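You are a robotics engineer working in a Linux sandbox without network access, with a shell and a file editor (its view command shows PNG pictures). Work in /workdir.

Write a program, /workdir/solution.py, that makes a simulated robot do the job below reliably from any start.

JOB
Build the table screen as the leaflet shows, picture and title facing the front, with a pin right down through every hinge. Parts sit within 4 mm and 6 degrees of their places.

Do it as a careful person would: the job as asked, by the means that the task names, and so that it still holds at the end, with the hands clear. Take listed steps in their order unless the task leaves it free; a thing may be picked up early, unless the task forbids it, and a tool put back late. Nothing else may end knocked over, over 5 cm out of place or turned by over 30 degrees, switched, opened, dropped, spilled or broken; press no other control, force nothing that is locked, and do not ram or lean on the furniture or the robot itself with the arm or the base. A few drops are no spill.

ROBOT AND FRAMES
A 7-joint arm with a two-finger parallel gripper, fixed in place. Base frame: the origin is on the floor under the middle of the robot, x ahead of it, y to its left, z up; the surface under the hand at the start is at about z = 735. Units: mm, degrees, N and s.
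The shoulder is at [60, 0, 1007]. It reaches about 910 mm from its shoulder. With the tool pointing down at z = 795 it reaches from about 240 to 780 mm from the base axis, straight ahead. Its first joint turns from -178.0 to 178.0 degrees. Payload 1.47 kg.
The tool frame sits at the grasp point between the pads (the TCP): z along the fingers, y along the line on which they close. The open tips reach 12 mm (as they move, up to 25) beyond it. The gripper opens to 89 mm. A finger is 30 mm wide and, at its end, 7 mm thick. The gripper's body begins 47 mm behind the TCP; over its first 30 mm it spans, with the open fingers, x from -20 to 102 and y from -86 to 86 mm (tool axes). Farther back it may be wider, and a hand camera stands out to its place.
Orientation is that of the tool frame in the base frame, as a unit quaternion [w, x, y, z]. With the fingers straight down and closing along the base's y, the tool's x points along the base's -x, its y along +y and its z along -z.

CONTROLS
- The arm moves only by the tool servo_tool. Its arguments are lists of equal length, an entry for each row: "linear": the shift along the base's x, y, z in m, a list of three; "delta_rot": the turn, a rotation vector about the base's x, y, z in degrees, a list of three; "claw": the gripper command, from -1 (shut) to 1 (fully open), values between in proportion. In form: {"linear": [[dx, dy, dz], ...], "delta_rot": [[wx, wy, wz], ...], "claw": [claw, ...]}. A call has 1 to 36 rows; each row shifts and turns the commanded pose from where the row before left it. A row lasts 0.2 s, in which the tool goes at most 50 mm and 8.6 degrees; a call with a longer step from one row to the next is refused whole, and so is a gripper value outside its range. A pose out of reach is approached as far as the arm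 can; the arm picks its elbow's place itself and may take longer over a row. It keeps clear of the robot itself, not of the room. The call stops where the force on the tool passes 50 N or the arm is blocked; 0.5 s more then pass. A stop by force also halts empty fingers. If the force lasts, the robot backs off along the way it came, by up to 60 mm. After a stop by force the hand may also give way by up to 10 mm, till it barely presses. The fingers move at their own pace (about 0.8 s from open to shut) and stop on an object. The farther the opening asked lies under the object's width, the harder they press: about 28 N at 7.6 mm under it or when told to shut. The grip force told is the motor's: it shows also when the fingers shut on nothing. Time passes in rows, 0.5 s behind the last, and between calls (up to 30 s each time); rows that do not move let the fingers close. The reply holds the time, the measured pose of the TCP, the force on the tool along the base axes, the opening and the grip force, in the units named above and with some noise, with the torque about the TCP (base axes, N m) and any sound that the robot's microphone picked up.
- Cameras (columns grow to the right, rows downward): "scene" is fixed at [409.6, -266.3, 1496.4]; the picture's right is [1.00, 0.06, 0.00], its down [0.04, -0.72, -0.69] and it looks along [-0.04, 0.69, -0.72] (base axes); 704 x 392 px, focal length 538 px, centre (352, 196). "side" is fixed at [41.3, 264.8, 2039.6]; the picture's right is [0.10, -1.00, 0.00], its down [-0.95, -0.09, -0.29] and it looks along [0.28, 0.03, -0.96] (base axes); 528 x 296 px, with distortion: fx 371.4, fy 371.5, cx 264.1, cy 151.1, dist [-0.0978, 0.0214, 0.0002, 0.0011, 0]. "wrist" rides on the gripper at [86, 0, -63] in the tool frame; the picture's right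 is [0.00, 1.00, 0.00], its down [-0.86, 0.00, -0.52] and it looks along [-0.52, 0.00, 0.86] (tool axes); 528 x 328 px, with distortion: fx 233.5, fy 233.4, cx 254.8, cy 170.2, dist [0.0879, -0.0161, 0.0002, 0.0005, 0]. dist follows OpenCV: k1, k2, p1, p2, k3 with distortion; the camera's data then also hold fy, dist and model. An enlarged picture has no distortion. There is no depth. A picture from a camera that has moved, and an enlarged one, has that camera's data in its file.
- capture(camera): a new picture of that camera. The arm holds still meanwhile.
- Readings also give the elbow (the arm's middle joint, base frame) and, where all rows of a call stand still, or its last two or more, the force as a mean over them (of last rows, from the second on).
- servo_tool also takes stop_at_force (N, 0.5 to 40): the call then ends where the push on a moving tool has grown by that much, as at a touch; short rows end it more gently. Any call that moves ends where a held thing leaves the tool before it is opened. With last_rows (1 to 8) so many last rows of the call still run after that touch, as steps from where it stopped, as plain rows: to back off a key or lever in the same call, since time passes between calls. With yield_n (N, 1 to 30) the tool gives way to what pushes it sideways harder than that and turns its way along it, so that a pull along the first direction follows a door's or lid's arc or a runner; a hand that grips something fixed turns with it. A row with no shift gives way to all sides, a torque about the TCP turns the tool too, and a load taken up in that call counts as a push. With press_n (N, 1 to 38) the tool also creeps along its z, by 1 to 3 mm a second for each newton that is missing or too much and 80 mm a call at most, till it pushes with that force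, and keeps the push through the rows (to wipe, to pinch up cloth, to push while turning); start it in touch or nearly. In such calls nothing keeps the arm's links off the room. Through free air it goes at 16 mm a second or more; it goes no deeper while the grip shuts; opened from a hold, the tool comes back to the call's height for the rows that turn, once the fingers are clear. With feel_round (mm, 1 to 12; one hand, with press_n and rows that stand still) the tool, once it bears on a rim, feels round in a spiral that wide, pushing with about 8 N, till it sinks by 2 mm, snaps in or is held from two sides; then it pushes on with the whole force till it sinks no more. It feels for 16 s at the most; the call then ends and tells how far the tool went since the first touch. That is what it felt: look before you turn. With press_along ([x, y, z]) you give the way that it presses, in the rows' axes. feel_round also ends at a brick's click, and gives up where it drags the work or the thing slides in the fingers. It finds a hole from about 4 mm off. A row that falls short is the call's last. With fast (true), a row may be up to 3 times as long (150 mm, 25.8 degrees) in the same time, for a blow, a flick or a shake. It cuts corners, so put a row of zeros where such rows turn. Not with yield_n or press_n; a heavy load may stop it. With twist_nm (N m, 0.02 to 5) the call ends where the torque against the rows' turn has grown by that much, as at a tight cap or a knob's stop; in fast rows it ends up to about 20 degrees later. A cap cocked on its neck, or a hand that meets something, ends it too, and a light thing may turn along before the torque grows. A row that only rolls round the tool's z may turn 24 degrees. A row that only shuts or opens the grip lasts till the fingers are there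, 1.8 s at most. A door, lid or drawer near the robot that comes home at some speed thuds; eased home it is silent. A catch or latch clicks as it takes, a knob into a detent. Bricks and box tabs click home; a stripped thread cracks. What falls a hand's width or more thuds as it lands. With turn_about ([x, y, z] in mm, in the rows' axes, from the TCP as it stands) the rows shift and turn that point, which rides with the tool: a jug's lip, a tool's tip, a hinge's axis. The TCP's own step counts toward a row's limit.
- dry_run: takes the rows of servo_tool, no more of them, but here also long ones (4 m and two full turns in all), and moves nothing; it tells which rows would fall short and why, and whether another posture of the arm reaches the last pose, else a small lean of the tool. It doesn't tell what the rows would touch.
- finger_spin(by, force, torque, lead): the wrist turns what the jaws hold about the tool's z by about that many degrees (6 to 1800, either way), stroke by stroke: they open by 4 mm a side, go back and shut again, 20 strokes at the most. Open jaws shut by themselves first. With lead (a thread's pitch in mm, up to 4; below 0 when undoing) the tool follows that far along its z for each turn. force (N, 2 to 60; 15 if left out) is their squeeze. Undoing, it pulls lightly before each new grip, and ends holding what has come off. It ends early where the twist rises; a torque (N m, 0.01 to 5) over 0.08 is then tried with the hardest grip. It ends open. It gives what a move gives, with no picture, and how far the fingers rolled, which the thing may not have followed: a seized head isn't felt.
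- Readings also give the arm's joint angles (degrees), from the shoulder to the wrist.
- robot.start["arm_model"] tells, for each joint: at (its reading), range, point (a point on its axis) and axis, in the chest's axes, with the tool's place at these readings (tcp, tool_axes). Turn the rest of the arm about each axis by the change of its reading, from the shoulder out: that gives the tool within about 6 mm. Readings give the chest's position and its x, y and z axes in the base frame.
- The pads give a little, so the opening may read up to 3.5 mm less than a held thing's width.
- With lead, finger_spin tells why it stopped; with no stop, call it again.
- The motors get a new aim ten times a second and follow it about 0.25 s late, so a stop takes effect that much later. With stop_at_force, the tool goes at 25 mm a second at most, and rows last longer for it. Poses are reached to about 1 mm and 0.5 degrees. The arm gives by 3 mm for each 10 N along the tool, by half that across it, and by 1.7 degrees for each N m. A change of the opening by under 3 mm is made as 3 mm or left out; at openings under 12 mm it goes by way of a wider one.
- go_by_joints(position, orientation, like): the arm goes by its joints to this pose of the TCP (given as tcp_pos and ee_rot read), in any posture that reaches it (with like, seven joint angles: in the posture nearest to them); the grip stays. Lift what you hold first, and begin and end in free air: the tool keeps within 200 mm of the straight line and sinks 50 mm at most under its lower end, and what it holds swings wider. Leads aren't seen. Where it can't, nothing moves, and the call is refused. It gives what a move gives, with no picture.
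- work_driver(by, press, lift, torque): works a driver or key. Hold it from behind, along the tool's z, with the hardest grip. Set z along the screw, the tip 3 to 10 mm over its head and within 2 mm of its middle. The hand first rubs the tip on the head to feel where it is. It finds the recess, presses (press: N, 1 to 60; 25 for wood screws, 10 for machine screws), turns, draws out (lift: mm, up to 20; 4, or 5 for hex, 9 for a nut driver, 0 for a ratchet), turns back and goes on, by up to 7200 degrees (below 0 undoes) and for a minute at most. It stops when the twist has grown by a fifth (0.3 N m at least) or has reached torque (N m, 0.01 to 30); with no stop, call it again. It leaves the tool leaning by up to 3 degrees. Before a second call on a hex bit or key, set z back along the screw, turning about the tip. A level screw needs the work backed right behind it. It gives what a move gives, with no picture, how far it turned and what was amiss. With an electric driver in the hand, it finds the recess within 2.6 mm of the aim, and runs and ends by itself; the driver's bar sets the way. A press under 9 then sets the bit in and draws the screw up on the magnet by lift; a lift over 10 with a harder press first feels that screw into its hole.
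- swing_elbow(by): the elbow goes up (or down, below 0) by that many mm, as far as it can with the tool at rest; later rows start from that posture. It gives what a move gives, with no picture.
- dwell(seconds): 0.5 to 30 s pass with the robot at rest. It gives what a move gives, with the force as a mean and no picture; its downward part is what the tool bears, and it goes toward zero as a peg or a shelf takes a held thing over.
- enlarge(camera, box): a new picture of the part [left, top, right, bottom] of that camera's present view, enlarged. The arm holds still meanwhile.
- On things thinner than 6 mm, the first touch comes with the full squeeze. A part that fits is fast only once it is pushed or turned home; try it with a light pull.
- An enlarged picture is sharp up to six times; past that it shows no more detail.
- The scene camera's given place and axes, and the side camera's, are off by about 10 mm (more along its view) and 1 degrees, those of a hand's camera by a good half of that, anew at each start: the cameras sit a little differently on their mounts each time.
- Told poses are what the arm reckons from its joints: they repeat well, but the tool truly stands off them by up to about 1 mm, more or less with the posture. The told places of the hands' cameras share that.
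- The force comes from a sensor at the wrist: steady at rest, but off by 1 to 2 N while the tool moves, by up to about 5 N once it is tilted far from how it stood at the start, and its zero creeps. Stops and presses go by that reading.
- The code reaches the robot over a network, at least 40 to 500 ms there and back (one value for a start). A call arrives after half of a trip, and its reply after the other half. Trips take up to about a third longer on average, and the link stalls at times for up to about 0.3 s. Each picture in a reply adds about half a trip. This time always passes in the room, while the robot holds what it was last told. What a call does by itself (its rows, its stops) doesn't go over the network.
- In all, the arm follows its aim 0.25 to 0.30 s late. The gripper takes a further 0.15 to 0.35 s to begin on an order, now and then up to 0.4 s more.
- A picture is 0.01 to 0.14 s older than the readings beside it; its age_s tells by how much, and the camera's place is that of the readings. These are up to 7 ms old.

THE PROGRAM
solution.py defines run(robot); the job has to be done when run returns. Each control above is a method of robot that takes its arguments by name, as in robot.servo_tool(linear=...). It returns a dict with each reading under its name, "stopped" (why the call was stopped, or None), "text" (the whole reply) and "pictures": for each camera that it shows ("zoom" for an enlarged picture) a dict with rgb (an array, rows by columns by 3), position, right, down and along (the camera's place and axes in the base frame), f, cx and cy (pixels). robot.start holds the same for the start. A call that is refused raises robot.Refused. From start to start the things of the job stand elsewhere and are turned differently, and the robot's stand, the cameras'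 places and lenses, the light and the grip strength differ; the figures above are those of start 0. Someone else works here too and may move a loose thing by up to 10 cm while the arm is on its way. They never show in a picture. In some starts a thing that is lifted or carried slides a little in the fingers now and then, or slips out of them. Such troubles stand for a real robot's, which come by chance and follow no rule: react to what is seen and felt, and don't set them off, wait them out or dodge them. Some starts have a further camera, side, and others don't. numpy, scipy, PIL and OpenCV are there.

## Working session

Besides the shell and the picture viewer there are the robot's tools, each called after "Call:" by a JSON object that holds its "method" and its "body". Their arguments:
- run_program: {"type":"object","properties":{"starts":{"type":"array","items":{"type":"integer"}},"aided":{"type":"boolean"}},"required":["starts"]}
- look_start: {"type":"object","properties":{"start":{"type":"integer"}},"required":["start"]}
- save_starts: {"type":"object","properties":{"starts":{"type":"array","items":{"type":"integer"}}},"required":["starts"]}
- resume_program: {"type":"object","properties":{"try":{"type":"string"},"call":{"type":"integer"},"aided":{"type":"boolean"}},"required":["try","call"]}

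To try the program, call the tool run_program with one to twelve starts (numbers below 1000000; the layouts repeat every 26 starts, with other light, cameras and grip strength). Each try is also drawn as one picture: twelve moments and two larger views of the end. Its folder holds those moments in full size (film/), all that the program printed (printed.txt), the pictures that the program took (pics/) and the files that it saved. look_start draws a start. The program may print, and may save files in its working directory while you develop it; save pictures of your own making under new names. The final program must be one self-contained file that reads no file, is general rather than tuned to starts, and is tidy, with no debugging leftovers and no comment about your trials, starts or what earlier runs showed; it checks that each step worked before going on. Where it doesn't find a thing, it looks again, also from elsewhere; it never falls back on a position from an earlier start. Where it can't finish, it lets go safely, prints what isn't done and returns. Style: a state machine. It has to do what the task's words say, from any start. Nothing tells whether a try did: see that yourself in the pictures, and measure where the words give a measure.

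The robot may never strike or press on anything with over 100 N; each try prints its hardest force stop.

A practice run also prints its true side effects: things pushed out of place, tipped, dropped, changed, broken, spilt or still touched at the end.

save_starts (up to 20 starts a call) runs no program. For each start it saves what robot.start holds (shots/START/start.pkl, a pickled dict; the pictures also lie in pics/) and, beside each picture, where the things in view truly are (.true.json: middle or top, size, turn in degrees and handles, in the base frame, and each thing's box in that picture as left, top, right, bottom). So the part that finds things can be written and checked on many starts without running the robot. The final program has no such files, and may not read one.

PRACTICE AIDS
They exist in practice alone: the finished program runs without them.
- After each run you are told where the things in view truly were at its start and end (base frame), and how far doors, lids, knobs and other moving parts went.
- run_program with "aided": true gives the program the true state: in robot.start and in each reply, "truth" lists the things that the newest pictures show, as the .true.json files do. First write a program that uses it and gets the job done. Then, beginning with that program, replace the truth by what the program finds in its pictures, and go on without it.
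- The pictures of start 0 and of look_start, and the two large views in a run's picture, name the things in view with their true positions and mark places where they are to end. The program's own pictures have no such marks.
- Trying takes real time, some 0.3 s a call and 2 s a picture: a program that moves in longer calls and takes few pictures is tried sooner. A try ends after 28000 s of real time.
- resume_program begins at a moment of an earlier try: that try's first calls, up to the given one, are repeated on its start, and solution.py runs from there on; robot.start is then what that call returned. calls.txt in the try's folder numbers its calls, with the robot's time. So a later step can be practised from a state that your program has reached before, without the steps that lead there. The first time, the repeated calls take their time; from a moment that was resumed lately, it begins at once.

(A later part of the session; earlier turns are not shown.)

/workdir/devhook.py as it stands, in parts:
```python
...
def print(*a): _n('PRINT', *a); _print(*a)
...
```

```bash
cd /workdir && sed -n 420,900p solution.py
```

```text
    pixels: np.ndarray
    normals: np.ndarray
    sought: int

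    def misses(self, pose, camera=None):
        return ((self.view.project(pose(self.points), camera) - self.pixels) * self.normals).sum(1)


def along_lines(image, pixels, normals, steps):
    lines = (pixels[:, None] + steps[:, None] * normals[:, None]).astype(np.float32)
    return cv2.remap(image, lines, None, cv2.INTER_LINEAR, borderMode=cv2.BORDER_REPLICATE)


def sharpened(view, pixels, normals):
    """Moves edge points to where the colour changes fastest between what lies on either side."""
    steps = span(3, 0.5)
    colours = along_lines(view.rgb, pixels, normals, steps)
    change = np.gradient(np.einsum("nsc,nc->ns", colours, colours[:, -1] - colours[:, 0]), axis=1)
    weights = np.maximum(change, 0) ** 3 * np.exp(-steps ** 2 / 8)
    return pixels + normals * (weights @ steps / (weights.sum(1) + 1e-6))[:, None]


def find_edges(shape, pose, view, reach):
    """Looks for the shape's edges up to `reach` mm from where the pose puts them."""
    solid = np.zeros_like(view.clear)
    for piece in shape.pieces:
        if piece.facing is None:
            view.paint(solid, pose(piece.points), 1)
    eye, rows, sought = pose.inverse()(view.pose.p), [np.zeros((0, 7))], 0
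    for piece in shape.pieces:
        sight = eye - piece.points.mean(0)
        if piece.signal is None or (piece.facing is not None and unit(sight) @ piece.facing < 0.1):
            continue
        points, normals = outline(piece, pose, view)
        pixels = view.project(pose(points))
        shown = view.read(view.clear, pixels + 2 * normals) & view.read(view.clear, pixels)
        if piece.facing is None:
            shown &= 1 - view.read(solid, pixels + 3 * normals)
        steps = span(reach * view.f / np.linalg.norm(sight) + 1.5, 0.75)
        fall = -np.gradient(along_lines(view.map(piece.signal), pixels, normals, steps), steps, axis=1)
        fall *= along_lines(view.clear, pixels, normals, steps) * (1 - 0.5 * (steps / steps[-1]) ** 2)
        pixels = sharpened(view, pixels + steps[fall.argmax(1), None] * normals, normals)
        rows.append(np.c_[points, pixels, normals][(shown > 0) & (fall.max(1) > 0.04)])
        sought += int(shown.sum())
    rows = np.vstack(rows)
    return Edges(view, rows[:, :3], rows[:, 3:5], rows[:, 5:], sought)


def softened(misses):
    """Residuals whose squares grow only slowly beyond a pixel, so that stray edges do no harm."""
    return np.sign(misses) * np.sqrt(np.log1p(misses ** 2))


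def fit(shape, views, pose, spread, reaches=(3, 1.5, 0.8), pivot=np.zeros(3)):
    """Aligns the shape's edges with the pictures.  Gives the share of edges that agree, and the pose."""
    spread, step = np.array(spread, float), np.zeros(6)
    for reach in reaches:
        found = [find_edges(shape, pose.nudged(step, pivot), view, reach) for view in views]
        scale = max(1.0, reach)

        def residuals(x):
            at = pose.nudged(x, pivot)
            return np.concatenate([softened(edges.misses(at) / scale) for edges in found] + [x / spread])
        step = least_squares(residuals, step, x_scale=spread, max_nfev=25).x
    pose = pose.nudged(step, pivot)
    agreeing = sum((abs(edges.misses(pose)) < 1.5).sum() for edges in found)
    return agreeing / max(20, sum(edges.sought for edges in found)), pose


def calibrate(camera, sightings):
    """Finds the camera's true mount and the plinth's pose from (view, apparent pose) pairs."""
    told, first = camera.mount, sightings[0][1]
    start, x = Pose(first.p, turn(first.yaw * EZ)), np.zeros(10)
    found = [find_edges(PLINTH, pose, view, 0.8) for view, pose in sightings]

    def poses(x):
        return told.nudged(x[:6]), start.nudged(np.r_[x[6:9], 0, 0, x[9]])

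    def misses(x):
        mount, plinth = poses(x)
        return np.concatenate([edges.misses(plinth, edges.view.carrier @ mount) for edges in found])
    for scale in (30, 3, 1, 1):
        x = least_squares(lambda x: np.r_[softened(misses(x) / scale), x[:3] / 50, x[3:6] / 5], x).x
        camera.mount, plinth = poses(x)
        if scale < 30:
            found = [find_edges(PLINTH, plinth, view, 0.8) for view, _ in sightings]
    slate = plinth(grid(span(140, 4), [-20, -15, 34, 39], [-13]))
    hues = [view.read(view.hue(), view.project(slate))[view.read(view.clear, view.project(slate)) > 0]
            for view, _ in sightings]
    camera.grey = camera.grey + np.median(np.vstack(hues), axis=0)
    return (abs(misses(x)) < 1.5).sum() / sum(edges.sought for edges in found), plinth


# ---------------------------------------------------------------- the arm

DOWN = np.diag([1.0, -1.0, -1.0])
SHOULDER = np.array([60.0, 0.0, 1007.0])
FULL_GAP = 88.8
SURFACE = 735.0         # about the height of the table
HIGH = SURFACE + 330    # at this height the hand clears everything on it


class Trouble(Exception):
    """A step did not go as planned."""


def tool_axes(yaw, lean=0.0):
    """Fingers down with the camera on the side `yaw`; the hand leans toward that side by `lean`."""
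    return turn(yaw * EZ) @ DOWN @ turn(-lean * EY)


def tool_yaw(R):
    _, _, z, w = Rotation.from_matrix(R @ DOWN).as_quat()
    return wrap(2 * np.degrees(np.arctan2(z, w)))


def tool_tilt(pose):
    return 180 - pose.tilt


def wrist_of(pose):
    """Where the wrist is, from the shoulder, with the tool at this pose."""
    return pose((0, 0, -246.8)) - SHOULDER


def wrist_roll(pose):
    """About what the last joint reads with the tool at this pose."""
    return wrap(heading(wrist_of(pose)) - tool_yaw(pose.R))


def in_reach(pose):
    wrist = wrist_of(pose)
    return np.hypot(np.hypot(*wrist[:2]) - 76, wrist[2]) < 638


def drawn_in(pose):
    """The pose, brought toward the robot as far as it takes to reach it."""
    for _ in range(100):
        if in_reach(pose):
            break
        pose = pose.shifted(-4 * toward(heading(pose.p - SHOULDER)))
    return pose


def at_level(pose, z):
    return pose.shifted(max(0.0, z - pose.p[2]) * EZ)


class Arm:
    def __init__(self, robot):
        self.robot = robot
        self.note(robot.start)
        self.aim, self.opening = self.pose, FULL_GAP
        self.lens = robot.start["pictures"]["wrist"]
        self.told_mount = self.pose.inverse() @ told_pose(self.lens)
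        self.camera = Camera(self.told_mount)

    def note(self, reply):
        w, x, y, z = reply["ee_rot"]
        self.pose = Pose(reply["tcp_pos"], Rotation.from_quat([x, y, z, w]).as_matrix())
        self.gap, self.joints, self.force = reply["finger_gap"], reply["joint angles"], np.array(reply["contact_force"])
        return reply

    def rows(self, shifts, turns, **options):
        claw = [float(np.clip(2 * self.opening / FULL_GAP - 1, -1, 1))] * len(shifts)
        return self.note(self.robot.servo_tool(linear=(np.array(shifts) / 1000).tolist(),
                                               delta_rot=np.array(turns).tolist(), claw=claw, **options))["stopped"]

    def grip(self, opening, rest=2):
        self.opening = opening
        self.rows(np.zeros((rest, 3)), np.zeros((rest, 3)))

    def move(self, target, step=40.0, touch=None, spin=None):
        """Goes straight to the pose.  With `touch` (N) it ends at a contact, and tells whether it met one."""
        start, force, first, last = self.aim, self.force, tool_yaw(self.aim.R), tool_yaw(target.R)
        spin = wrap(last - first) if spin is None else spin
        leans = [turn_vector(tool_axes(yaw).T @ pose.R) for yaw, pose in ((first, start), (last, target))]
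        size = max(np.linalg.norm(target.p - start.p) / step, (abs(spin) + np.linalg.norm(leans[1] - leans[0])) / 8)
        share = np.linspace(0, 1, int(size if touch else 1.5 * size) + 2)
        if not touch:
            share = np.r_[share ** 2 * (3 - 2 * share), 1]
        axes = [tool_axes(first + spin * s) @ turn(leans[0] + s * (leans[1] - leans[0])) for s in share]
        shifts = np.outer(np.diff(share), target.p - start.p)
        turns = [turn_vector(b @ a.T) for a, b in zip(axes, axes[1:])]
        for k in range(0, len(shifts), 36):
            stopped = self.rows(shifts[k:k + 36], turns[k:k + 36], **({"stop_at_force": touch} if touch else {}))
            if stopped:
                self.aim = self.pose
                if touch:
                    return True
                raise Trouble(stopped)
        if touch and np.linalg.norm(self.force - force) > touch:    # a contact in the last rows stops nothing
            self.aim = target
            return True
        off, twist = self.pose.p - target.p, turn_vector(self.pose.R @ target.R.T)
        if np.linalg.norm(off) > 5 or np.linalg.norm(twist) > 2.5:
            self.aim = self.pose
            raise Trouble("the arm fell short of its aim")
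        self.aim = target if touch else Pose(target.p + off / 2, turn(twist / 2) @ target.R)
        return False

    def rise(self, level, step=40.0):
        if self.aim.p[2] < level - 2:
            self.move(drawn_in(at_level(self.aim, level)), step)

    def travel(self, target, level, step=40.0, bound_for=None):
        """Goes to above the pose at a safe level, turning the way that keeps the wrist in its range."""
        self.rise(level, step)
        above = drawn_in(at_level(target, level))
        now = heading(self.aim.p - SHOULDER) - self.joints[6]
        now += wrap(tool_yaw(self.aim.R) - now)
        middle = heading((above.p if bound_for is None else (above.p + bound_for) / 2) - SHOULDER)
        self.move(above, step, spin=middle + wrap(tool_yaw(above.R) - middle) - now)

    @property
    def twisted(self):
        """Near the end of the wrist's range the servo lets the elbow drift round."""
        return abs(self.joints[2]) > 45

    def swing(self, target):
        """Goes by the joints to high above the pose, into a plain posture."""
        try:
            self.rise(HIGH - 100, 25)
            self.rise(HIGH, 25)
        except Trouble:
            self.note(self.robot.swing_elbow(by=150))
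            self.aim = self.pose
            self.rise(HIGH, 25)
        above = drawn_in(at_level(target, HIGH))
        x, y, z, w = Rotation.from_matrix(above.R).as_quat().tolist()
        self.note(self.robot.go_by_joints(position=above.p.tolist(), orientation=[w, x, y, z],
                                          like=[heading(wrist_of(above)), 0, 0, 100, 0, 80, wrist_roll(above)]))
        self.aim = self.pose

    def untwist(self):
        bearing, roll = heading(self.aim.p - SHOULDER), float(np.clip(self.joints[6], -90, 90))
        self.swing(Pose(SHOULDER + 420 * toward(bearing), tool_axes(bearing - roll)))

    def stance(self, point, yaw, lean, distance):
        """The tool's pose from which the hand camera looks at the point."""
        R = tool_axes(yaw, lean)
        return Pose(point - R @ self.camera.mount((0, 0, distance)), R)

    def look(self, point, radius, fingers=True):
        """A picture from the hand, enlarged to what lies within `radius` of the point."""
        q = (self.pose @ self.camera.mount).inverse()(point)
        size = np.array(self.lens["rgb"].shape[1::-1]) / 2
        half = size * np.clip(self.lens["f"] * radius / max(q[2], 1) / size[1], 1 / 5, 1)
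        pixel = q[:2] / max(q[2], 1) * self.lens["f"] + (self.lens["cx"], self.lens["cy"])
        centre = np.clip(pixel, half, 2 * size - half)
        box = np.r_[centre - half, centre + half].round().astype(int).tolist()
        picture = self.robot.enlarge(camera="wrist", box=box)["pictures"]["zoom"]
        view = View(picture, self.camera, Pose(self.pose.p, told_pose(picture).R @ self.told_mount.R.T))
        if fingers:
            view.hide_fingers(self.gap)
        return view


# ---------------------------------------------------------------- how each kind of part is handled

class Part:
    """One step of the leaflet.  Each kind of part gives these class values, in its own frame:

    body, holder        bounds of the part and of the holder that it comes in
    stands_at, yaws     the height of its frame over the board, and the turns to look for, in the holder
    sights              the sides from which it is looked at
    vague, free         the doubt in its pose there, before and in the fit of its edges
    sure, alike         what it takes to believe a sighting: the agreement if it stands; likeness and agreement if not
    seated              the sum of both that tells it from an empty seat or holder
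    thickness, opening  the gap of the fingers on it, and before they take it
    play                how much wider they open for one that fell back into its holder and may lean there
    grasps              the hand's poses on it on the way to its seat; the leaning ones reach farther
    in_hand             the point and radius to look at while it is held
    loose, slides       the doubt in its pose in the fingers; how far it may have slid down
    depth, clearance    how deep it goes into its seat; how high over that it is held first
    probes              the offsets at which it is tried, till it goes in
    rests, roam         the attitudes and heights that it may have after a fall; the doubt in them
    variants            the turns that look much the same
    pinches             where a fallen one can be taken: (point, the hand's yaw, width)
    lays, holder_yaws   the tips in which it may be laid down; the turns in which it fits a holder
    """

    def __init__(self, name, seat):
        self.name, self.seat = name, seat
        self.placed, self.lost, self.tries = False, False, 0
        self.pose = self.home = None        # where it was last seen; where it stood in its holder
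        self.grip = self.width = None       # its pose in the tool's frame and the fingers' gap, while held
        self.berths = []                    # where it can be set down from that grip


FLIPS = turn([(0, 0, 0), (0, 0, 180), (0, 180, 0), (180, 0, 0)])
ALL_ROUND = np.arange(0, 360, 15)


def tips_at(height, width, yaw, lean):
    """The grasp in which the fingers, shut on that width, end at that height."""
    R = tool_axes(yaw, lean)
    return Pose(height * EZ - finger_reach(width) * R[:, 2], R)


class Leaf(Part):
    body, holder = grid([-33, 33], [-6, 6], [0, 113]), grid([-23, 23], [-9, 9], [0, 12])
    stands_at, yaws, sights = 0.0, ALL_ROUND, (-35,)
    vague, free = (5, 5, 0, 0, 0, 8), (3, 3, 0.2, 3, 0.3, 3)
    sure, alike, seated = 0.62, (0.72, 0.52), 0.9
    thickness, opening, play = 5.0, 30.0, 10.0
    grasps = [Pose((0, 0, LEAF_HEIGHT - 8), tool_axes(0, lean)) for lean in sorted(range(-25, 26, 5), key=abs)]
    in_hand = ((26, 0, 72), 46)
    loose, slides = ((0.15, 0.7, 4, 0.3, 0.1, 0.4), (3, 0.7, 4, 0.3, 3, 0.4)), np.arange(0, 28, 3)
    depth, clearance = SOCKET_DEPTH, 25.0
    probes = ((0, 0), (0, 0), (2, 0), (-2, 0), (0, 1.8), (0, -1.8), (4, 0))
    rests = ((attitudes_of(ALL_ROUND, 0 * EX), (62, 76, 92)),
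             (attitudes_of(ALL_ROUND, 90 * EX, -90 * EX), (4, 12, 22, 34)),
             (attitudes_of(ALL_ROUND, 90 * EY, -90 * EY), (23, 40, 53)))
    roam, variants = (5, 6, 5, 9, 7, 9), FLIPS
    lays, holder_yaws = (90 * EX, -90 * EX, 90 * EY, -90 * EY), (0, 180)

    def __init__(self, index):
        super().__init__(COLOURS[index] + " leaf", LEAF_SEATS[index])
        self.aside = np.array([7, -10 if index % 2 else 10, 0])     # away from its neighbour
        self.shape, self.held_shape = leaf_shape(COLOURS[index]), held_leaf_shape(COLOURS[index])
        self.bare = self.rough = leaf_shape(COLOURS[index], bare=True)
        left, right = 9.0 * (index > 0), 9.0 * (index < 5)          # the knuckles stand out by so much
        self.pinches = [((-left / 2, 0, 78), 90, 45.8 + left), ((0, 0, 88), 0, 6.4),
                        ((-left / 2, 0, 98), 90, 45.8 + left), ((right / 2, 0, 45), 90, 45.8 + right),
                        ((right / 2, 0, 24), 90, 45.8 + right), ((0, 0, 36), 0, 6.4)]


class Pin(Part):
    body, holder = grid([-8, 8], [-8, 8], [-PIN_SHAFT, PIN_HEAD]), grid([-48, 48], [-12, 12], [-10, 0])
    stands_at, yaws, sights = PIN_RACK_HEIGHT, (0,), (0, 110)
    vague, free = (5, 5, 0, 0, 0, 0), (3, 3, 0.1, 0.01, 0.01, 0.01)
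    sure, alike, seated = 0.55, (0.62, 0.45), 0.9
    thickness, opening, play = 15.0, 29.0, 0.0
    grasps = [tips_at(1.5, 15, 0, 0)] + [tips_at(1.5 + 0.15 * lean, 15, 90, -lean) for lean in (6, 10, 14, 18)]
    in_hand, slides = ((0, 0, -33), 48), (0, 3, 6, 9)
    depth, clearance = PIN_SHAFT, 20.0
    rests = ((np.eye(3)[None], (-5, 7, 15, 24, 37)),)
    roam, variants = (4, 4, 5, 0, 0, 0), attitudes_of(range(0, 360, 2), *np.outer(range(62, 116, 4), EX))
    pinches = (((0, 0, 4.5), 90, 14.8), ((0, 0, -20), 90, 3.2), ((0, 0, -45), 90, 3.2))
    lays, holder_yaws = (86 * EX,), ALL_ROUND
    aside, bare = np.zeros(3), pin_shape(bare=True)
    shape = held_shape = rough = pin_shape()

    def __init__(self, index):
        super().__init__(f"pin {index + 1}", PIN_SEATS[index])
        self.index = index

    @property
    def along_pads(self):
        """The way in which the fingers do not centre it."""
        return abs(self.grip.R[1, 1::-1])

    @property
    def loose(self):
        return [np.r_[0.7 + 0.8 * self.along_pads, 4, 0.01, 0.01, 0.01]]

    @property
    def probes(self):
        """Held a little to the front or back, its shaft draws the upper knuckle into line with the lower one."""
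        return [(0, 0), (0, 1.5), (0, -1.5), (0, 0), *np.outer((2.5, -2.5, 5, -5), self.along_pads)]


class Title(Part):
    body, holder = grid([-30, 30], [-2.5, 2.5], [0, 25]), grid([-37, 37], [-8, 8], [0, 9])
    stands_at, yaws, sights = 0.0, np.arange(0, 360, 10), (-60,)
    vague, free = (10, 5, 0, 0, 0, 8), (3, 3, 0.2, 1, 0.2, 3)
    sure, alike, seated = 0.63, (0.8, 0.63), 1.25
    thickness, opening, play = 60.0, 76.0, 10.0
    grasps = [tips_at(14.5, 60, -90, 15)]
    in_hand = ((0, 0, 12), 32)
    loose, slides = ((0.7, 0.7, 3, 0.5, 0.4, 0.4),), (0, 2.5, 5, 7.5, 10)
    depth, clearance = TITLE_SOCKET_DEPTH, 14.0
    probes = ((0, 0), (0, 0), (0, -1.3), (0, 1.3), (2, 0), (-2, 0), (0, -2.6), (0, 2.6))
    rests = ((attitudes_of(ALL_ROUND, 0 * EX), (12, 20, 29)),
             (attitudes_of(ALL_ROUND, 90 * EX, -90 * EX), (2, 7, 19, 30)))
    roam, variants = (5, 6, 5, 9, 7, 9), FLIPS
    pinches = (((0, 0, 19), 90, 59.6), ((0, 0, 12), 90, 59.6), ((0, 0, 6), 90, 59.6))
    lays, holder_yaws = (-90 * EX, 90 * EX), (0, 180)
    aside, shape = -6 * EY, title_shape()
    held_shape = bare = rough = title_shape(bare=True)

    def __init__(self):
        super().__init__("title plate", TITLE_SEAT)


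# ---------------------------------------------------------------- righting a fallen part

SPARE = 10.0        # by this much the fingers open wider than a fallen part
MOST_TILT = 63.0    # of the hand


def hand_points(width):
    """All that the hand takes up, in the tool's frame, as it closes on that width."""
    half = [block(5, (-15, 15), (gap / 2, gap / 2 + outer), (-30, finger_reach(gap) - back))
            for gap in (width, width + SPARE) for back, outer in ((0, 8), (13, 12.5), (35, 24))]
    half += [block(10, (-14, 14), (0, width / 2 + 50), (-80, -28)),                                # linkage
             block(12, (-27, 27), (0, 53), (-90, -45)), block(14, (-41, 41), (0, 55), (-170, -90)),    # palm
             block(10, (66, 105), (0, 19), (-90, -45)), block(10, (30, 80), (0, 8), (-130, -70)),      # camera
             block(12, (-63, -40), (0, 25), (-150, -78)), block(25, (-60, 60), (0, 60), (-330, -170))]
    return np.vstack([np.vstack(half) * (1, side, 1) for side in (-1, 1)])


def comfortable(tool):
    return tool_tilt(tool) <= MOST_TILT and abs(wrist_roll(tool)) < 165 and in_reach(tool.shifted(45 * EZ))


@dataclass
class Plan:
    grasp: Pose     # of the tool, in the part's frame
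    width: float
    berths: list    # (the part's pose, how far above that it has to be let go), the best first
    cost: float


class Righting:
    """Plans how to bring a fallen part into a holder, if need be by way of another place to lie."""

    def __init__(self, part, blocks, holders, clearings):
        self.part, self.holders, self.clearings = part, holders, clearings
        self.hands = {width: hand_points(width) for _, _, width in part.pinches}
        self.heights = np.zeros((2000, 2000), np.float32)
        for points in sorted(blocks, key=lambda points: points[:, 2].max()):
            cv2.fillConvexPoly(self.heights, cv2.convexHull(self.cells(points)), points[:, 2].max())

    @staticmethod
    def cells(points):
        return (points[:, :2] + 1000).round().clip(0, 1999).astype(np.int32)

    def clearance(self, points):
        x, y = self.cells(points).T
        return (points[:, 2] - self.heights[y, x]).min()

    def grasps(self, pose):
        """(grasp, width, cost) of each way to take the part at this pose, as deep as there is room for."""
        for rank, (point, yaw, width) in enumerate(self.part.pinches):
            for side, lean in grid([0, 180], range(-150, 151, 5)):
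                R = tool_axes(yaw + side, lean)
                if tool_tilt(pose @ Pose(R=R)) > MOST_TILT:
                    continue
                lower_corner = np.array([-np.sign(pose.R[2] @ R[:, 0]), 0, 1])
                for inset in (15, 10, 7, 5.5, 4.5, 3.6, 2.8, 2.3, 1.8, 1.2):
                    grasp = Pose(point - R @ (lower_corner * (np.array([15, 0, finger_reach(width)]) - inset)), R)
                    tool = pose @ grasp
                    if comfortable(tool) and grasp.inverse()(self.part.body)[:, 2].min() > -42 \
                            and self.clearance(tool(self.hands[width])) > -0.3:
                        yield grasp, width, 6 * rank + 10 / inset + (tool_tilt(tool) / 10) ** 2
                        break

    def moves(self, grasps, places, drop):
        """The plans by which the part gets to one of the places and falls by no more than `drop` there."""
        plans = []
        for grasp, width, cost in grasps:
            berths = []
            for place in places:
                tool = place @ grasp
                if comfortable(tool):
                    short = max(0.0, 0.5 - self.clearance(tool(self.hands[width])))
                    if short <= drop:
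                        strain = (tool_tilt(tool) / 10) ** 2 + (wrist_roll(tool) / 100) ** 4
                        berths.append((strain + short / 3, place, short))
            berths.sort(key=lambda berth: berth[0])
            if berths:
                plans.append(Plan(grasp, width, [berth[1:] for berth in berths], cost + berths[0][0]))
        return sorted(plans, key=lambda plan: plan.cost)

    def lying_places(self, near):
        """Poses in which the part lies on bare board with room round it, the nearest first."""
        part, attitudes = self.part, attitudes_of(range(0, 360, 30), *self.part.lays)
        room = block(8, *zip(part.body.min(0) - 4, part.body.max(0) + 4))
        for spot in sorted(self.clearings, key=lambda spot: np.linalg.norm(spot - near)):
            for R in attitudes:
                place = Pose(spot - R @ part.body.mean(0), R)
                x, y = self.cells(place(room)).T
                if abs(self.heights[y, x] - spot[2]).max() < 1:
                    yield place.shifted((spot[2] - place(part.body)[:, 2].min()) * EZ)

    def plans(self, pose):
        grasps, drop = list(self.grasps(pose)), self.part.depth - 4.5
        yield from self.moves(grasps, self.holders, drop)[:4]
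        for place in self.lying_places(pose.p) if grasps else ():
```

```bash
cd /workdir && sed -n 900,1501p solution.py
```

```text
        for place in self.lying_places(pose.p) if grasps else ():
            plans = self.moves(grasps, [place], 3)
            if plans and self.moves(self.grasps(place), self.holders, drop):
                yield plans[0]


# ---------------------------------------------------------------- the job

TOUCH = 7.0         # N


class Job:
    """A state machine: each state is a method that returns the next one.

    find_plinth, calibrate and survey come first.  Then each part goes through choose, align_hinge (a pin),
    locate, pick, carry, insert, release and check, and inspect ends the job.  A part that is not where it
    should be goes through search, lift_fallen and set_down; any other trouble leads to recover.
    """

    def __init__(self, robot):
        self.robot, self.arm = robot, Arm(robot)
        self.leaves = [Leaf(i) for i in range(6)]
        self.parts = self.leaves + [Pin(j) for j in range(5)] + [Title()]
        self.part = self.plinth = None
        self.calibrated = False
        self.views, self.surveys = [], 0    # pictures of the board; the surveys since anything was touched
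        self.troubles = 0

    def run(self):
        state = self.find_plinth
        while state:
            try:
                state = state()
            except (Trouble, self.robot.Refused) as trouble:
                print(f"{state.__name__}: {trouble}")
                if state == self.give_up:
                    break
                self.troubles += 1
                state = self.recover if self.troubles < 20 else self.give_up
        undone = [part.name for part in self.parts if not part.placed]
        print("Not done: " + ", ".join(undone) if undone else "The screen is built.")

    # ---- helpers

    def level(self, above_sockets):
        return self.plinth.p[2] + above_sockets

    @property
    def free_level(self):
        """At this height of the TCP the empty hand clears the parts."""
        return self.level(155)

    @property
    def carry_level(self):
        """At this height of the TCP the held part clears the others."""
        return self.level(130) + max(35, -(self.part.grip(self.part.body) @ self.arm.aim.R[2]).min())

    def view_from(self, point, yaw, lean, distance, radius, level=None):
        if self.arm.twisted:
            self.arm.untwist()
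        self.arm.travel(self.arm.stance(point, yaw, lean, distance), level or self.free_level)
        return self.arm.look(point, radius)

    def holding(self):
        arm, part = self.arm, self.part
        return bool(part and part.grip) and arm.opening == 0 and abs(arm.gap - part.width) < min(3, part.width / 2)

    # ---- finding the plinth

    def slab_candidates(self, views):
        spots = grid(span(800, 12), span(800, 12), [SURFACE + 30])
        spots = spots[abs(np.hypot(*spots[:, :2].T) - 525) < 275]
        found = []
        for view in views:
            pixels = view.project(spots)
            dark = view.read(view.map("shade"), pixels) * view.read(view.clear, pixels) > 0.3
            found += candidates(SLAB, [view], spots[dark], attitudes_of(np.arange(0, 180, 7.5), 0 * EX), 2, 100)
        return [pose for score, pose in sorted(found, key=lambda pair: -pair[0]) if score > 0.45][:4]

    def hide_placed(self, view, plinth):
        for part in self.parts:
            if part.placed:
                view.hide_shape(part.shape, plinth @ self.plinth.inverse() @ part.pose)

    def sight_plinth(self, guess):
        """Looks at the plinth from above.  Gives its pose, or None where it isn't there."""
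        view = self.view_from(guess.p, guess.yaw + 30, -10, 380, 190, HIGH)
        rise, tilt = (0.01, 0.001) if self.calibrated else (15, 1)
        _, pose = max((settle(PLINTH, [view], guess.turned(flip), (20, 20, rise, 0, 0, 5)) for flip in (0, 180)),
                      key=lambda pair: pair[0])
        self.hide_placed(view, pose)
        agreement, pose = fit(PLINTH, [view], pose, (9, 9, rise, tilt, tilt, 2))
        return pose if agreement > 0.6 else None

    def follow_plinth(self, plinth):
        """Where the board clearly stands elsewhere than it did, takes note of that for all that is on it."""
        if self.calibrated:
            if np.linalg.norm(plinth.p - self.plinth.p) < 12 and abs(wrap(plinth.yaw - self.plinth.yaw)) < 6:
                return
            shift = plinth @ self.plinth.inverse()
            for part in self.parts:
                part.pose, part.home = part.pose and shift @ part.pose, part.home and shift @ part.home
                part.berths = [(shift @ place, short) for place, short in part.berths]
        self.plinth, self.views, self.surveys = plinth, [], 0

    def find_plinth(self):
        views = [View(picture, Camera(told_pose(picture))) for picture in self.robot.start["pictures"].values()]
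        for bearing in (None, 0, 45, 90, -45, -90):
            if bearing is not None:
                views = [self.view_from(520 * toward(bearing) + SURFACE * EZ, bearing + 90, -15, 430, 400, HIGH)]
            for guess in self.slab_candidates(views):
                z = self.plinth.p[2] if self.calibrated else guess.p[2] + 12
                guess = Pose(np.r_[guess.p[:2], z], guess.R).turned(180 * (wrap(guess.yaw - heading(guess.p)) < 0))
                plinth = self.sight_plinth(guess)
                if plinth:
                    self.follow_plinth(plinth)
                    return self.resume if self.calibrated else self.calibrate
        print("The plinth is nowhere to be seen.")
        return self.give_up

    def calibrate(self):
        sightings = []
        for x, yaw, lean, distance in ((0, 180, -25, 300), (0, 180, 10, 260), (-100, 150, 0, 240), (-90, 90, -25, 260),
                                       (90, 90, -25, 260), (100, 30, 0, 240), (0, 0, 10, 260), (0, 0, -25, 300),
                                       (-80, -25, 0, 240), (0, -40, 0, 400)):
            view = self.view_from(self.plinth((x, 0, 0)), self.plinth.yaw + yaw, lean, distance, 0.37 * distance)
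            _, pose = settle(PLINTH, [view], self.plinth, (12, 12, 10, 0, 0, 1.5))
            agreement, pose = fit(PLINTH, [view], pose, (9, 9, 9, 1, 1, 2))
            if agreement > 0.6:
                sightings.append((view, pose))
        if len(sightings) < 7:
            raise Trouble("too few clear views of the plinth")
        agreement, self.plinth = calibrate(self.arm.camera, sightings)
        if agreement < 0.6:
            self.arm.camera.mount = self.arm.told_mount
            raise Trouble("the views of the plinth disagree")
        self.calibrated = True
        return self.survey

    # ---- finding the parts

    def photograph_board(self):
        """Takes pictures of the whole board; from other places each time that nothing came of it."""
        rounds = (((-290, -80, -110, 10), (-110, -130, -130, 10), (110, -130, -50, 10), (290, -80, -70, 10)),
                  ((280, -50, 0, -15), (90, -90, 30, -15), (-90, -90, 150, -15), (-280, -50, 180, -15)),
                  ((-260, -110, -170, -25), (-80, -130, 120, -25), (80, -130, 60, -25), (260, -110, -10, -25)))
        self.arm.rise(self.free_level)
        self.arm.grip(FULL_GAP)
        views = [self.view_from(self.plinth((x, y, 10)), self.plinth.yaw + yaw, lean, 360, 160)
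                 for x, y, yaw, lean in rounds[self.surveys % len(rounds)]]
        for view in views:
            self.hide_placed(view, self.plinth)
        self.surveys += 1
        return views

    def survey(self):
        self.views = self.photograph_board()
        return self.choose

    def spots(self, material, height):
        """Places at that height over the board where the pictures show the material."""
        points = [np.zeros((0, 3))]
        for view in self.views:
            rows, columns = np.nonzero((view.map(material) > 0.5) & (view.clear > 0))
            points.append(view.on_level(np.c_[columns, rows], self.level(BOARD_LEVEL + height)))
        local = self.plinth.inverse()(np.vstack(points))
        local = local[(abs(local[:, 0]) < 440) & (abs(local[:, 1] + 80) < 180)]
        cells = np.unique((local[:, :2] / 4).round(), axis=0) * 4
        return self.plinth(np.c_[cells, np.full(len(cells), BOARD_LEVEL + height)])

    def whereabouts(self, part):
        """Where the survey seems to show the part as it stands in a holder, the likeliest first."""
        spots = self.spots(part.shape.material, part.stands_at + part.shape.middle[2])
        spots = spots[(abs(self.plinth.inverse()(spots)[:, :2]) > (175, 50)).any(1)]
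        attitudes = self.plinth.R @ attitudes_of(part.yaws, 0 * EX)
        found = candidates(part.shape, self.views, spots, attitudes, 5, max(20, part.shape.radius))
        return [pose for score, pose in found if score > 0.3]

    def examine(self, part, guess):
        """Looks at a standing part from close by.  Gives its pose, or None where it isn't there."""
        shape = part.shape
        for _ in range(3):
            view = self.view_from(guess(shape.middle), guess.yaw + part.sights[0], 0, 230, shape.radius + 20)
            results = []
            for flip in (0, 180)[:1 + shape.flat]:
                score, pose = settle(shape, [view], guess.turned(flip), part.vague)
                agreement, pose = fit(shape, [view], pose, part.free, (5, 2.5, 1.2, 0.8))
                results.append((score + agreement / 4, score, agreement, pose))
            _, score, agreement, pose = max(results, key=lambda result: result[0])
            if score < 0.5 or agreement < 0.35:
                return None
            if np.linalg.norm(pose.p - guess.p) < 12 and abs(wrap(pose.yaw - guess.yaw)) < 25 and agreement > part.sure:
                return pose
            guess = pose
        return None

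    def choose(self):
        part = self.part = next((part for part in self.parts if not part.placed), None)
        if part is None:
            return self.inspect
        if not self.views or (isinstance(part, Title) and not part.lost and not self.surveys):
            return self.survey
        part.tries += 1
        if part.tries > 9:
            return self.give_up
        return self.align_hinge if isinstance(part, Pin) else self.search if part.lost else self.locate

    def find_standing(self, part):
        """Finds the part in its holder, and blots it and all false leads out of the survey."""
        last_seen = [part.pose] if part.pose and part.pose.tilt < 1 else []
        for guess in last_seen + self.whereabouts(part):
            pose = self.examine(part, guess)
            for view in self.views:
                view.hide_shape(part.shape, pose or guess)
            if pose:
                part.pose = pose.upright()
                part.home = part.home or part.pose
                return True
        return False

    def locate(self):
        self.arm.rise(self.free_level)
        self.arm.grip(max(self.part.opening, 60))
        if self.find_standing(self.part):
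            return self.pick
        return self.search if self.surveys else self.survey

    # ---- moving a part

    def take(self, grasp, width):
        """Lowers the open fingers round the part, grips it and lifts it."""
        arm, part = self.arm, self.part
        target = part.pose @ grasp
        arm.move(target.shifted(45 * EZ))
        part.lost, self.surveys = True, 0
        if arm.move(target, 3, TOUCH) and arm.pose.p[2] > target.p[2] + 1.5:
            raise Trouble(f"the fingers met something over the {part.name}")
        arm.grip(0)
        part.grip, part.width = grasp.inverse(), width
        if not self.holding():
            raise Trouble(f"the fingers missed the {part.name}")
        arm.move(drawn_in(target.shifted((20 - part.body[:, 2].min()) * EZ)), 10)

    def grasp_for(self, pose):
        """The plainest grasp in which the arm gets the part from this pose to its seat, or None."""
        part, seat = self.part, self.plinth @ self.part.seat
        stops = (pose.shifted(45 * EZ), seat.shifted(45 * EZ), self.hover(seat, part.aside))
        return next((grasp for grasp in part.grasps if all(in_reach(stop @ grasp) for stop in stops)), None)

    def pick(self):
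        arm, part = self.arm, self.part
        grasp = self.grasp_for(part.pose)
        if grasp is None:
            return self.lift_fallen
        arm.opening = part.opening + part.play * part.lost
        part.berths = [(part.pose, 0.0)]
        arm.travel((part.pose @ grasp).shifted(45 * EZ), self.free_level, bound_for=self.plinth(part.seat.p))
        self.take(grasp, part.thickness)
        return self.carry

    def hold_at(self, pose, step, touch=None):
        """Moves the held part to the pose.  Tells whether it met something."""
        met = self.arm.move(pose @ self.part.grip.inverse(), step, touch)
        if not self.holding():
            raise Trouble(f"the {self.part.name} slipped out")
        return met

    def hover(self, seat, aside):
        return seat @ Pose(aside + (self.part.depth + self.part.clearance) * EZ)

    def carry(self):
        arm, part = self.arm, self.part
        hover = self.hover(self.plinth @ part.seat, part.aside)
        target, level = hover @ part.grip.inverse(), self.carry_level
        arm.rise(level, 25)
        if isinstance(part, Title) and abs(wrap(tool_yaw(target.R) - tool_yaw(arm.aim.R))) < 15:
            arm.move(drawn_in(at_level(target, level)), 30)
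        else:
            arm.travel(target, level, 30)
        self.hold_at(hover, 5, TOUCH)
        return self.insert

    def see_grip(self):
        """Sees how the part sits in the fingers.  Gives the picture, with the hand and the part blotted out."""
        arm, part = self.arm, self.part
        held = arm.pose @ part.grip
        view = arm.look(held(part.in_hand[0]), part.in_hand[1], fingers=not isinstance(part, Leaf))
        pivot, starts = part.grip.inverse()((0, 0, 10)), [held.shifted(-slide * EZ) for slide in part.slides]
        fits = []
        for rank, spread in enumerate(part.loose):
            for start in starts:
                agreement, pose = fit(part.held_shape, [view], start, spread, (2.5, 1.2, 0.6), pivot)
                if agreement > 0.6:     # the fit that supposes the least slip is preferred
                    fits.append((agreement + 0.003 * pose.p[2] - 0.1 * rank, pose))
        if fits:
            _, held = max(fits, key=lambda pair: pair[0])
            part.grip = view.carrier.inverse() @ held
        view.hide_fingers(arm.gap)
        view.hide_shape(part.shape, held)
        return view

    def see_seat(self):
        """Gives the held part's seat as seen from here."""
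        part, view = self.part, self.see_grip()
        if isinstance(part, Pin):
            leaf = self.leaves[part.index + 1]
            agreement, pose = fit(leaf.shape, [view], leaf.pose, (1, 1, 0.05, 0.5, 0.05, 0.3), (2, 1, 0.6))
            seat = Pose(pose((-KNUCKLE_X, 0, LEAF_HEIGHT)), self.plinth.R)
        elif isinstance(part, Title):
            return self.plinth @ part.seat
        else:
            self.hide_placed(view, self.plinth)
            agreement, plinth = fit(PLINTH, [view], self.plinth, (1, 1, 0.05, 0.01, 0.01, 0.03), (2, 1, 0.8))
            seat = plinth @ part.seat
        if agreement < 0.45:
            raise Trouble(f"the seat of the {part.name} is not where it was")
        return seat

    def lower_into(self, see, probes, aside=np.zeros(3), short=0.0):
        """Feels the held part into the seat that `see` gives, to `short` of the end.  Tells whether it went in."""
        arm, part = self.arm, self.part
        for x, y in probes:
            seat = see()
            way = ((aside * (1, 0, 0) + (x, y, part.depth + 6), 3), ((x, y, part.depth + 4), 2),
                   ((x, y, short or -3), 1.2 if part.depth < 20 else 2.5))
            for place, step in way:
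                if self.hold_at(seat @ Pose(place), step, TOUCH):
                    break
            height = (arm.pose @ part.grip).p[2] - seat.p[2]
            if height < min(part.depth - 3.5, 6 + short):
                return True
            arm.move(arm.aim.shifted(max(part.depth + 8 - height, 5) * EZ), 5)
            self.hold_at(self.hover(seat, aside), 5, TOUCH)
        return False

    def insert(self):
        return self.release if self.lower_into(self.see_seat, self.part.probes, self.part.aside) else self.set_down

    def let_go(self):
        arm, part = self.arm, self.part
        arm.grip(*((13, 5) if part.width < 8 else (part.width + SPARE, 2)))
        part.grip = None
        arm.move(drawn_in(arm.aim.shifted(45 * EZ)), 12)

    def release(self):
        self.let_go()
        return self.check

    # ---- checking

    def seen_at(self, part, place):
        """Looks at a seat or holder.  Gives the part's pose there, or None where it isn't there."""
        shape = part.shape
        self.arm.opening = max(part.opening, 60)
        views = [self.view_from(place(shape.middle), place.yaw + sight, 0, 230, shape.radius + 20)
                 for sight in part.sights]
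        if isinstance(part, Pin):
            spread, starts = (2, 2, 4, 0.01, 0.01, 0.01), [place.shifted(proud * EZ) for proud in range(0, 50, 6)]
        else:
            spread, starts = (1, 1, 1, 3, 0.5, 1), [place @ Pose(R=turn(lean * EX)) for lean in (0, -4.5, 4.5)]
        agreement, pose = max((fit(shape, views, start, spread) for start in starts), key=lambda pair: pair[0])
        score = likeness(shape, views, pose.p[None], pose.R)[0]
        return pose if agreement > 0.45 and score + agreement > part.seated else None

    def straighten(self, leaf):
        """A leaf has play in its socket; fingers that close round it without gripping set it upright."""
        arm = self.arm
        target = self.plinth @ leaf.seat @ leaf.grasps[0]
        arm.opening = 34
        arm.travel(target.shifted(45 * EZ), self.free_level)
        if not arm.move(target.shifted(12 * EZ), 3, TOUCH):
            arm.grip(8, 4)
            arm.grip(13, 4)
        arm.move(target.shifted(45 * EZ), 12)

    def press_home(self, pin):
        """Pushes a pin that stands proud down with the tips of the shut fingers."""
        arm, seat = self.arm, self.plinth @ pin.seat
        tips = Pose((0, 0, PIN_HEAD + finger_reach(0)), tool_axes(0))
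        above = (pin.pose @ tips).shifted(15 * EZ)
        arm.opening = 0
        arm.travel(above, self.free_level)
        arm.move(above)
        arm.move(above.shifted((seat.p[2] - pin.pose.p[2] - 18) * EZ), 2, 2 * TOUCH)
        arm.move(above, 12)

    def stands_right(self, part):
        """Sees that the part is in its seat, and sets it right where it leans or stands proud."""
        seat, middle = self.plinth @ part.seat, part.shape.middle
        for touch_ups in range(3, -1, -1):
            pose = self.seen_at(part, seat)
            if pose is None:
                return False
            part.pose = pose
            if touch_ups and isinstance(part, Leaf) and pose.tilt > 1.5:
                self.straighten(part)
            elif touch_ups and isinstance(part, Pin) and pose.p[2] > seat.p[2] + 1.8:
                self.press_home(part)
            else:
                return np.linalg.norm(pose(middle) - seat(middle)) < 3

    def check(self):
        self.part.placed = self.stands_right(self.part)
        return self.choose

    def align_hinge(self):
        """Both leaves have to stand upright for their knuckles to line up; a pinned leaf does."""
        index = self.part.index
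        for leaf in self.leaves[index + bool(index):index + 2]:
            if not self.stands_right(leaf):
                leaf.placed = False
                return self.choose
        return self.locate

    def inspect(self):
        """A last look at the whole screen, from two sides.  The pins hold the leaves in their sockets."""
        middle = self.plinth((0, 0, 60))
        self.arm.opening = FULL_GAP
        views = [self.view_from(middle, self.plinth.yaw + side, 5, 330, 115) for side in (-50, 10)]
        for part in self.parts[len(self.leaves):]:
            agreement, pose = fit(part.shape, views, part.pose, (2, 2, 2, 0.01, 0.01, 0.01))
            if agreement < 0.45 or np.linalg.norm(pose.p - self.plinth(part.seat.p)) > 3:
                part.placed = self.stands_right(part)
        return self.withdraw if all(part.placed for part in self.parts) else self.choose

    def withdraw(self):
        self.arm.rise(HIGH)
        return None

    # ---- a part that has fallen or strayed

    def tall_blocks(self):
        """Bounds of the parts that are in their places, and of the pins' rack."""
        return ([part.pose(part.body) for part in self.parts if part.placed]
                + [part.home(part.holder) for part in self.parts if part.home and isinstance(part, Pin)])

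    def socket_blocks(self):
        return [(self.plinth @ at)(grid([-x - 1, x + 1], [-y - 1, y + 1], [-10, 1])) for at, x, y in RIMS]

    def all_blocks(self):
        """Bounds of all that is in the way of the hand, with the leaflet behind the board and the robot's foot."""
        others = [part for part in self.parts if part is not self.part]
        for part in others:
            if not part.pose:
                self.find_standing(part)
        fixed = [grid([-700, 700], [-700, 700], [TABLE_LEVEL]), grid([-400, 400], [-215, 105], [BOARD_LEVEL]),
                 grid([-171, 171], [-46, 46], [-13]), grid([-500, 500], [110, 300], [240])]
        fixed += [grid([146, 181], [25, 56], [-14]) * corner for corner in grid([-1, 1], [-1, 1], [1])]
        return ([self.plinth(points) for points in fixed] + self.socket_blocks() + [rod(0, (150, 2000))]
                + [part.home(part.holder) for part in self.parts if part.home]
                + [part.pose(part.body) for part in others if part.pose])

    def strays(self):
        """Where two new surveys seem to show the part, in any attitude, the likeliest first."""
        shape, found = self.part.rough, []
        self.views = self.photograph_board() + self.photograph_board()
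        for view in self.views:
            for points in self.tall_blocks() + self.socket_blocks() * (shape.material == "brass"):
                view.hide(points)
        for attitudes, heights in self.part.rests:
            spots = np.vstack([self.spots(shape.material, height) for height in heights])
            found += candidates(shape, self.views, spots, attitudes, 8, 30)
        return [pose for score, pose in sorted(found, key=lambda pair: -pair[0]) if score > 0.3][:8]

    def study(self, guess):
        """Looks at the part from three sides.  Gives its pose in any attitude, or None where it isn't there."""
        part, shape, views = self.part, self.part.bare, []
        middle = guess(shape.middle)
        for side in (-115, 0, 115):
            views.append(self.view_from(middle, heading(middle - SHOULDER) + side, 3, 290, shape.radius + 25))
            for points in self.tall_blocks():
                views[-1].hide(points)
            if len(views) > 1:
                score, pose = settle(part.rough, views, guess, part.roam)
                if score < 0.3:
                    return None
        attitudes = pose.R @ part.variants
        places, results = pose(shape.middle) - attitudes @ shape.middle, []
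        spin = 0.01 if isinstance(part, Pin) else 3
        sunk = np.maximum(self.level(BOARD_LEVEL - 2) - places[:, 2] - attitudes[:, 2, 2] * part.body[:, 2].min(), 0)
        for k in np.argsort(sunk / 40 - likeness(shape, views, places, attitudes))[:4]:
            score, pose = settle(shape, views, Pose(places[k], attitudes[k]), (2.5, 2.5, 2.5, 4, 3, spin))
            agreement, pose = fit(shape, views, pose, (3, 3, 3, 3, 3, spin), (3, 2, 1.2, 0.8), shape.middle)
            results.append((agreement + score / 2 + 0.04 * (k == 0), score, agreement, pose))
        _, score, agreement, pose = max(results, key=lambda result: result[0])
        return pose if score > part.alike[0] and agreement > part.alike[1] else None

    def search(self):
        """Looks for the part where it was last seen, in its holder, and then all over the board."""
        part = self.part
        self.arm.rise(self.free_level)
        self.arm.grip(FULL_GAP)
        pose = (part.pose and self.study(part.pose)) or (part.home and self.seen_at(part, part.home))
        pose = pose or next(filter(None, map(self.study, self.strays())), None)
        if pose is None:
            return self.choose
        part.pose, seat = pose, self.plinth @ part.seat
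        if np.linalg.norm(pose(part.body) - seat(part.body), axis=1).max() < 3:
            part.placed = True
            return self.choose
        if pose.tilt > 9:
            return self.lift_fallen
        part.pose = pose.upright()
        return self.pick

    def lift_fallen(self):
        """Takes a fallen or far part with the hand aslant, so that it can be stood in an empty holder."""
        arm, part = self.arm, self.part
        holders = [other.home.turned(yaw) for other in self.parts for yaw in part.holder_yaws
                   if type(other) is type(part) and other.home and (other.placed or other is part)]
        holders = list(filter(self.grasp_for, holders)) or [self.plinth @ part.seat]
        clearings = self.plinth(grid(span(330, 30), range(-180, 61, 30), [BOARD_LEVEL]))
        for plan in Righting(part, self.all_blocks(), holders, clearings).plans(part.pose):
            target = part.pose @ plan.grasp
            try:
                arm.swing(target)
            except self.robot.Refused:
                continue
            arm.grip(plan.width + SPARE)
            part.berths = plan.berths
            arm.move(drawn_in(at_level(target, self.level(190))))
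            if arm.move(target.shifted(45 * EZ), 5, TOUCH):
                raise Trouble(f"the hand met something on its way to the {part.name}")
            self.take(plan.grasp, plan.width)
            return self.set_down
        print(f"There is no room to take the {part.name}.")
        return self.give_up

    def see_bare_grip(self):
        """Sees how a part that was taken aslant sits in the fingers; it may have turned about their line."""
        arm, part = self.arm, self.part
        held, pivot = arm.pose @ part.grip, part.grip.inverse()((0, 0, finger_reach(part.width) - 5))
        view = arm.look(held(part.body.mean(0)), 0.62 * np.ptp(part.body, axis=0).max())
        line = abs(part.grip.R[1])
        spread = np.r_[1.5 - 1.2 * line, 0.2 + 3 * line]
        agreement, pose = max((fit(part.bare, [view], held.nudged(np.r_[0, 0, -slide, 0, 0, 0]), spread, pivot=pivot)
                               for slide in part.slides[:4]), key=lambda pair: pair[0])
        if agreement > 0.55:
            part.grip = view.carrier.inverse() @ pose

    def set_down(self):
        """Brings the held part to the first of its berths that the arm reaches, and lets go of it there."""
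        arm, part = self.arm, self.part
        for place, short in part.berths:
            try:
                arm.swing(place @ part.grip.inverse())
                break
            except self.robot.Refused:
                continue
        else:
            raise Trouble(f"no place for the {part.name} is in reach")
        arm.move(drawn_in(at_level(place @ part.grip.inverse(), self.carry_level)), 25)
        upright = place.tilt < 1
        self.hold_at(self.hover(place, 0) if upright else place.shifted(20 * EZ), 5, TOUCH)

        def see():
            self.see_bare_grip()
            return place
        along = part.grip.R[1, :2]
        probes = [a * along + b * along[::-1] * (1, -1)
                  for a, b in ((0, 0), (0, 0), (0, 1.7), (0, -1.7), (1.7, 0), (-1.7, 0), (0, 3.4), (0, -3.4))]
        if not (upright and self.lower_into(see, probes, short=short)):
            self.hold_at(place.shifted(short * EZ), 2, TOUCH)
        self.let_go()
        part.pose = place
        arm.untwist()
        return self.choose

    # ---- when things go wrong

    def recover(self):
        """Gets the hand clear and the arm into a plain posture, and sees that the plinth is still there."""
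        arm, part = self.arm, self.part
        if part and not self.holding():
            arm.grip(max(arm.opening, min(arm.gap + SPARE, FULL_GAP), 30))
        arm.move(drawn_in(arm.aim.shifted(45 * EZ * (arm.aim.p[2] < HIGH - 45))), 12)
        arm.untwist()
        plinth = self.calibrated and self.sight_plinth(self.plinth)
        if plinth:
            self.follow_plinth(plinth)
        return self.resume if plinth or self.holding() else self.find_plinth    # a held part may hide the plinth

    def resume(self):
        if self.holding():
            return self.set_down
        if self.part and self.part.grip:
            self.part.grip = None
            return self.check
        return self.choose

    def give_up(self):
        """Lowers whatever is in the hand onto bare board till it rests, lets go and withdraws."""
        if self.holding():
            spot = self.plinth @ Pose((120, -100, BOARD_LEVEL), DOWN)
            self.arm.travel(spot, HIGH, 25)
            self.arm.move(spot, 5, TOUCH)
            self.let_go()
        return self.withdraw


def run(robot):
    Job(robot).run()
```

```bash
cd /workdir && python3 - <<'E'
import re
for s in (149,143,144,145,150):
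    L=[l.split() for l in open(f'runs/043_start{s}/calls.txt')]
    seq=''.join({'servo_tool':'s','enlarge':'E','go_by_joints':'G'}.get(l[3],'?') for l in L)
    out=[];n=0
    for c in seq:
        if c=='s': n+=1
        else:
            out.append(f"{n}{c}"); n=0
    print(s,' '.join(out))
E
ls runs/043_start144/pics | head -5; ls runs/043_start144/pics | wc -l; ls runs/043_start144
```

```text
149 2E 1E 1E 1E 1E 1E 1E 1E 1E 1E 1E 2G 2E 1E 2E 1E 2E 8E 7E 2E 8E 7E 2E 8E 7E 2E 8E 7E 2E 8E 7E 2E 8E 7E 1E 1E 2E 8E 6E 1E 1E 2E 8E 6E 1E 1E 2E 8E 6E 1E 1E 2E 1E 8E 6E 1E 1E 2E 8E 6E 1E 2E 1G 1E 2E 1E 2E 8E 7E 1E 1E
143 2E 1E 1E 1E 1E 1E 1E 1E 1E 1E 1E 2G 2E 1E 2E 1E 2E 8E 7E 2E 8E 7E 2E 8E 7E 2E 8E 7E 2E 8E 7E 2E 8E 7E 1E 1E 2E 8E 7G 1E 1E 1E 2E 8E 6E 1E 1E 2E 8E 6E 1E 1E 2E 1E 8E 6E 1E 1E 2E 1E 8E 6E 1E 2E 1E 2E 1E 2E 1E 8E 7G 1E 1E 1E
144 1G 1E 1E 1E 1E 1E 1E 1E 1E 1E 1E 1E 2G 2E 1E 2E 1E 2E 8E 7E 7E 2E 8E 7E 2E 8E 7E 2E 8E 7E 2E 8E 7E 2E 8E 7E 1E 1E 2E 8E 6E 1E 1E 2E 8E 6E 1E 1E 2E 1E 8E 6E 1E 1E 2E 8E 6E 1E 1E 2E 8E 6E 1E 2E 1E 2E 1E 2E 1E 8E 5E 7E 1E 1E
145 2E 1E 1E 2G 1E 1E 1E 1E 1E 1E 1E 1E 1G 2E 1E 2E 1E 2E 8E 7E 2E 8E 7E 2E 8E 7E 2E 8E 5E 7E 2E 8E 7E 2E 8E 7E 1E 1E 2E 8E 6E 1E 1E 2E 8E 6E 1E 1E 2E 8E 6E 1E 1E 2E 8E 6E 1E 1E 2E 8E 6E 1E 2E 1E 2E 1E 2E 1E 8E 7E 1E 1E
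150 2E 1E 1E 1E 1E 1E 1E 1E 2G 1E 1E 1E 3E 1E 2E 1E 2E 8E 7E 2E 8E 7E 2E 8E 7E 2E 8E 7E 2E 8E 7E 2E 8E 7E 1E 1E 2E 8E 7G 1E 1E 1E 2E 1E 8E 6E 1E 1E 2E 8E 6E 1E 1E 2E 8E 6E 1E 1E 2E 8E 6E 1E 2E 1E 2E 1E 2E 1E 8E 7G 1E 1E 1E
000_scene.json
000_scene.png
000_side.json
000_side.png
000_wrist.json
150
calls.txt
film
film.png
pics
printed.txt
solution.py
```

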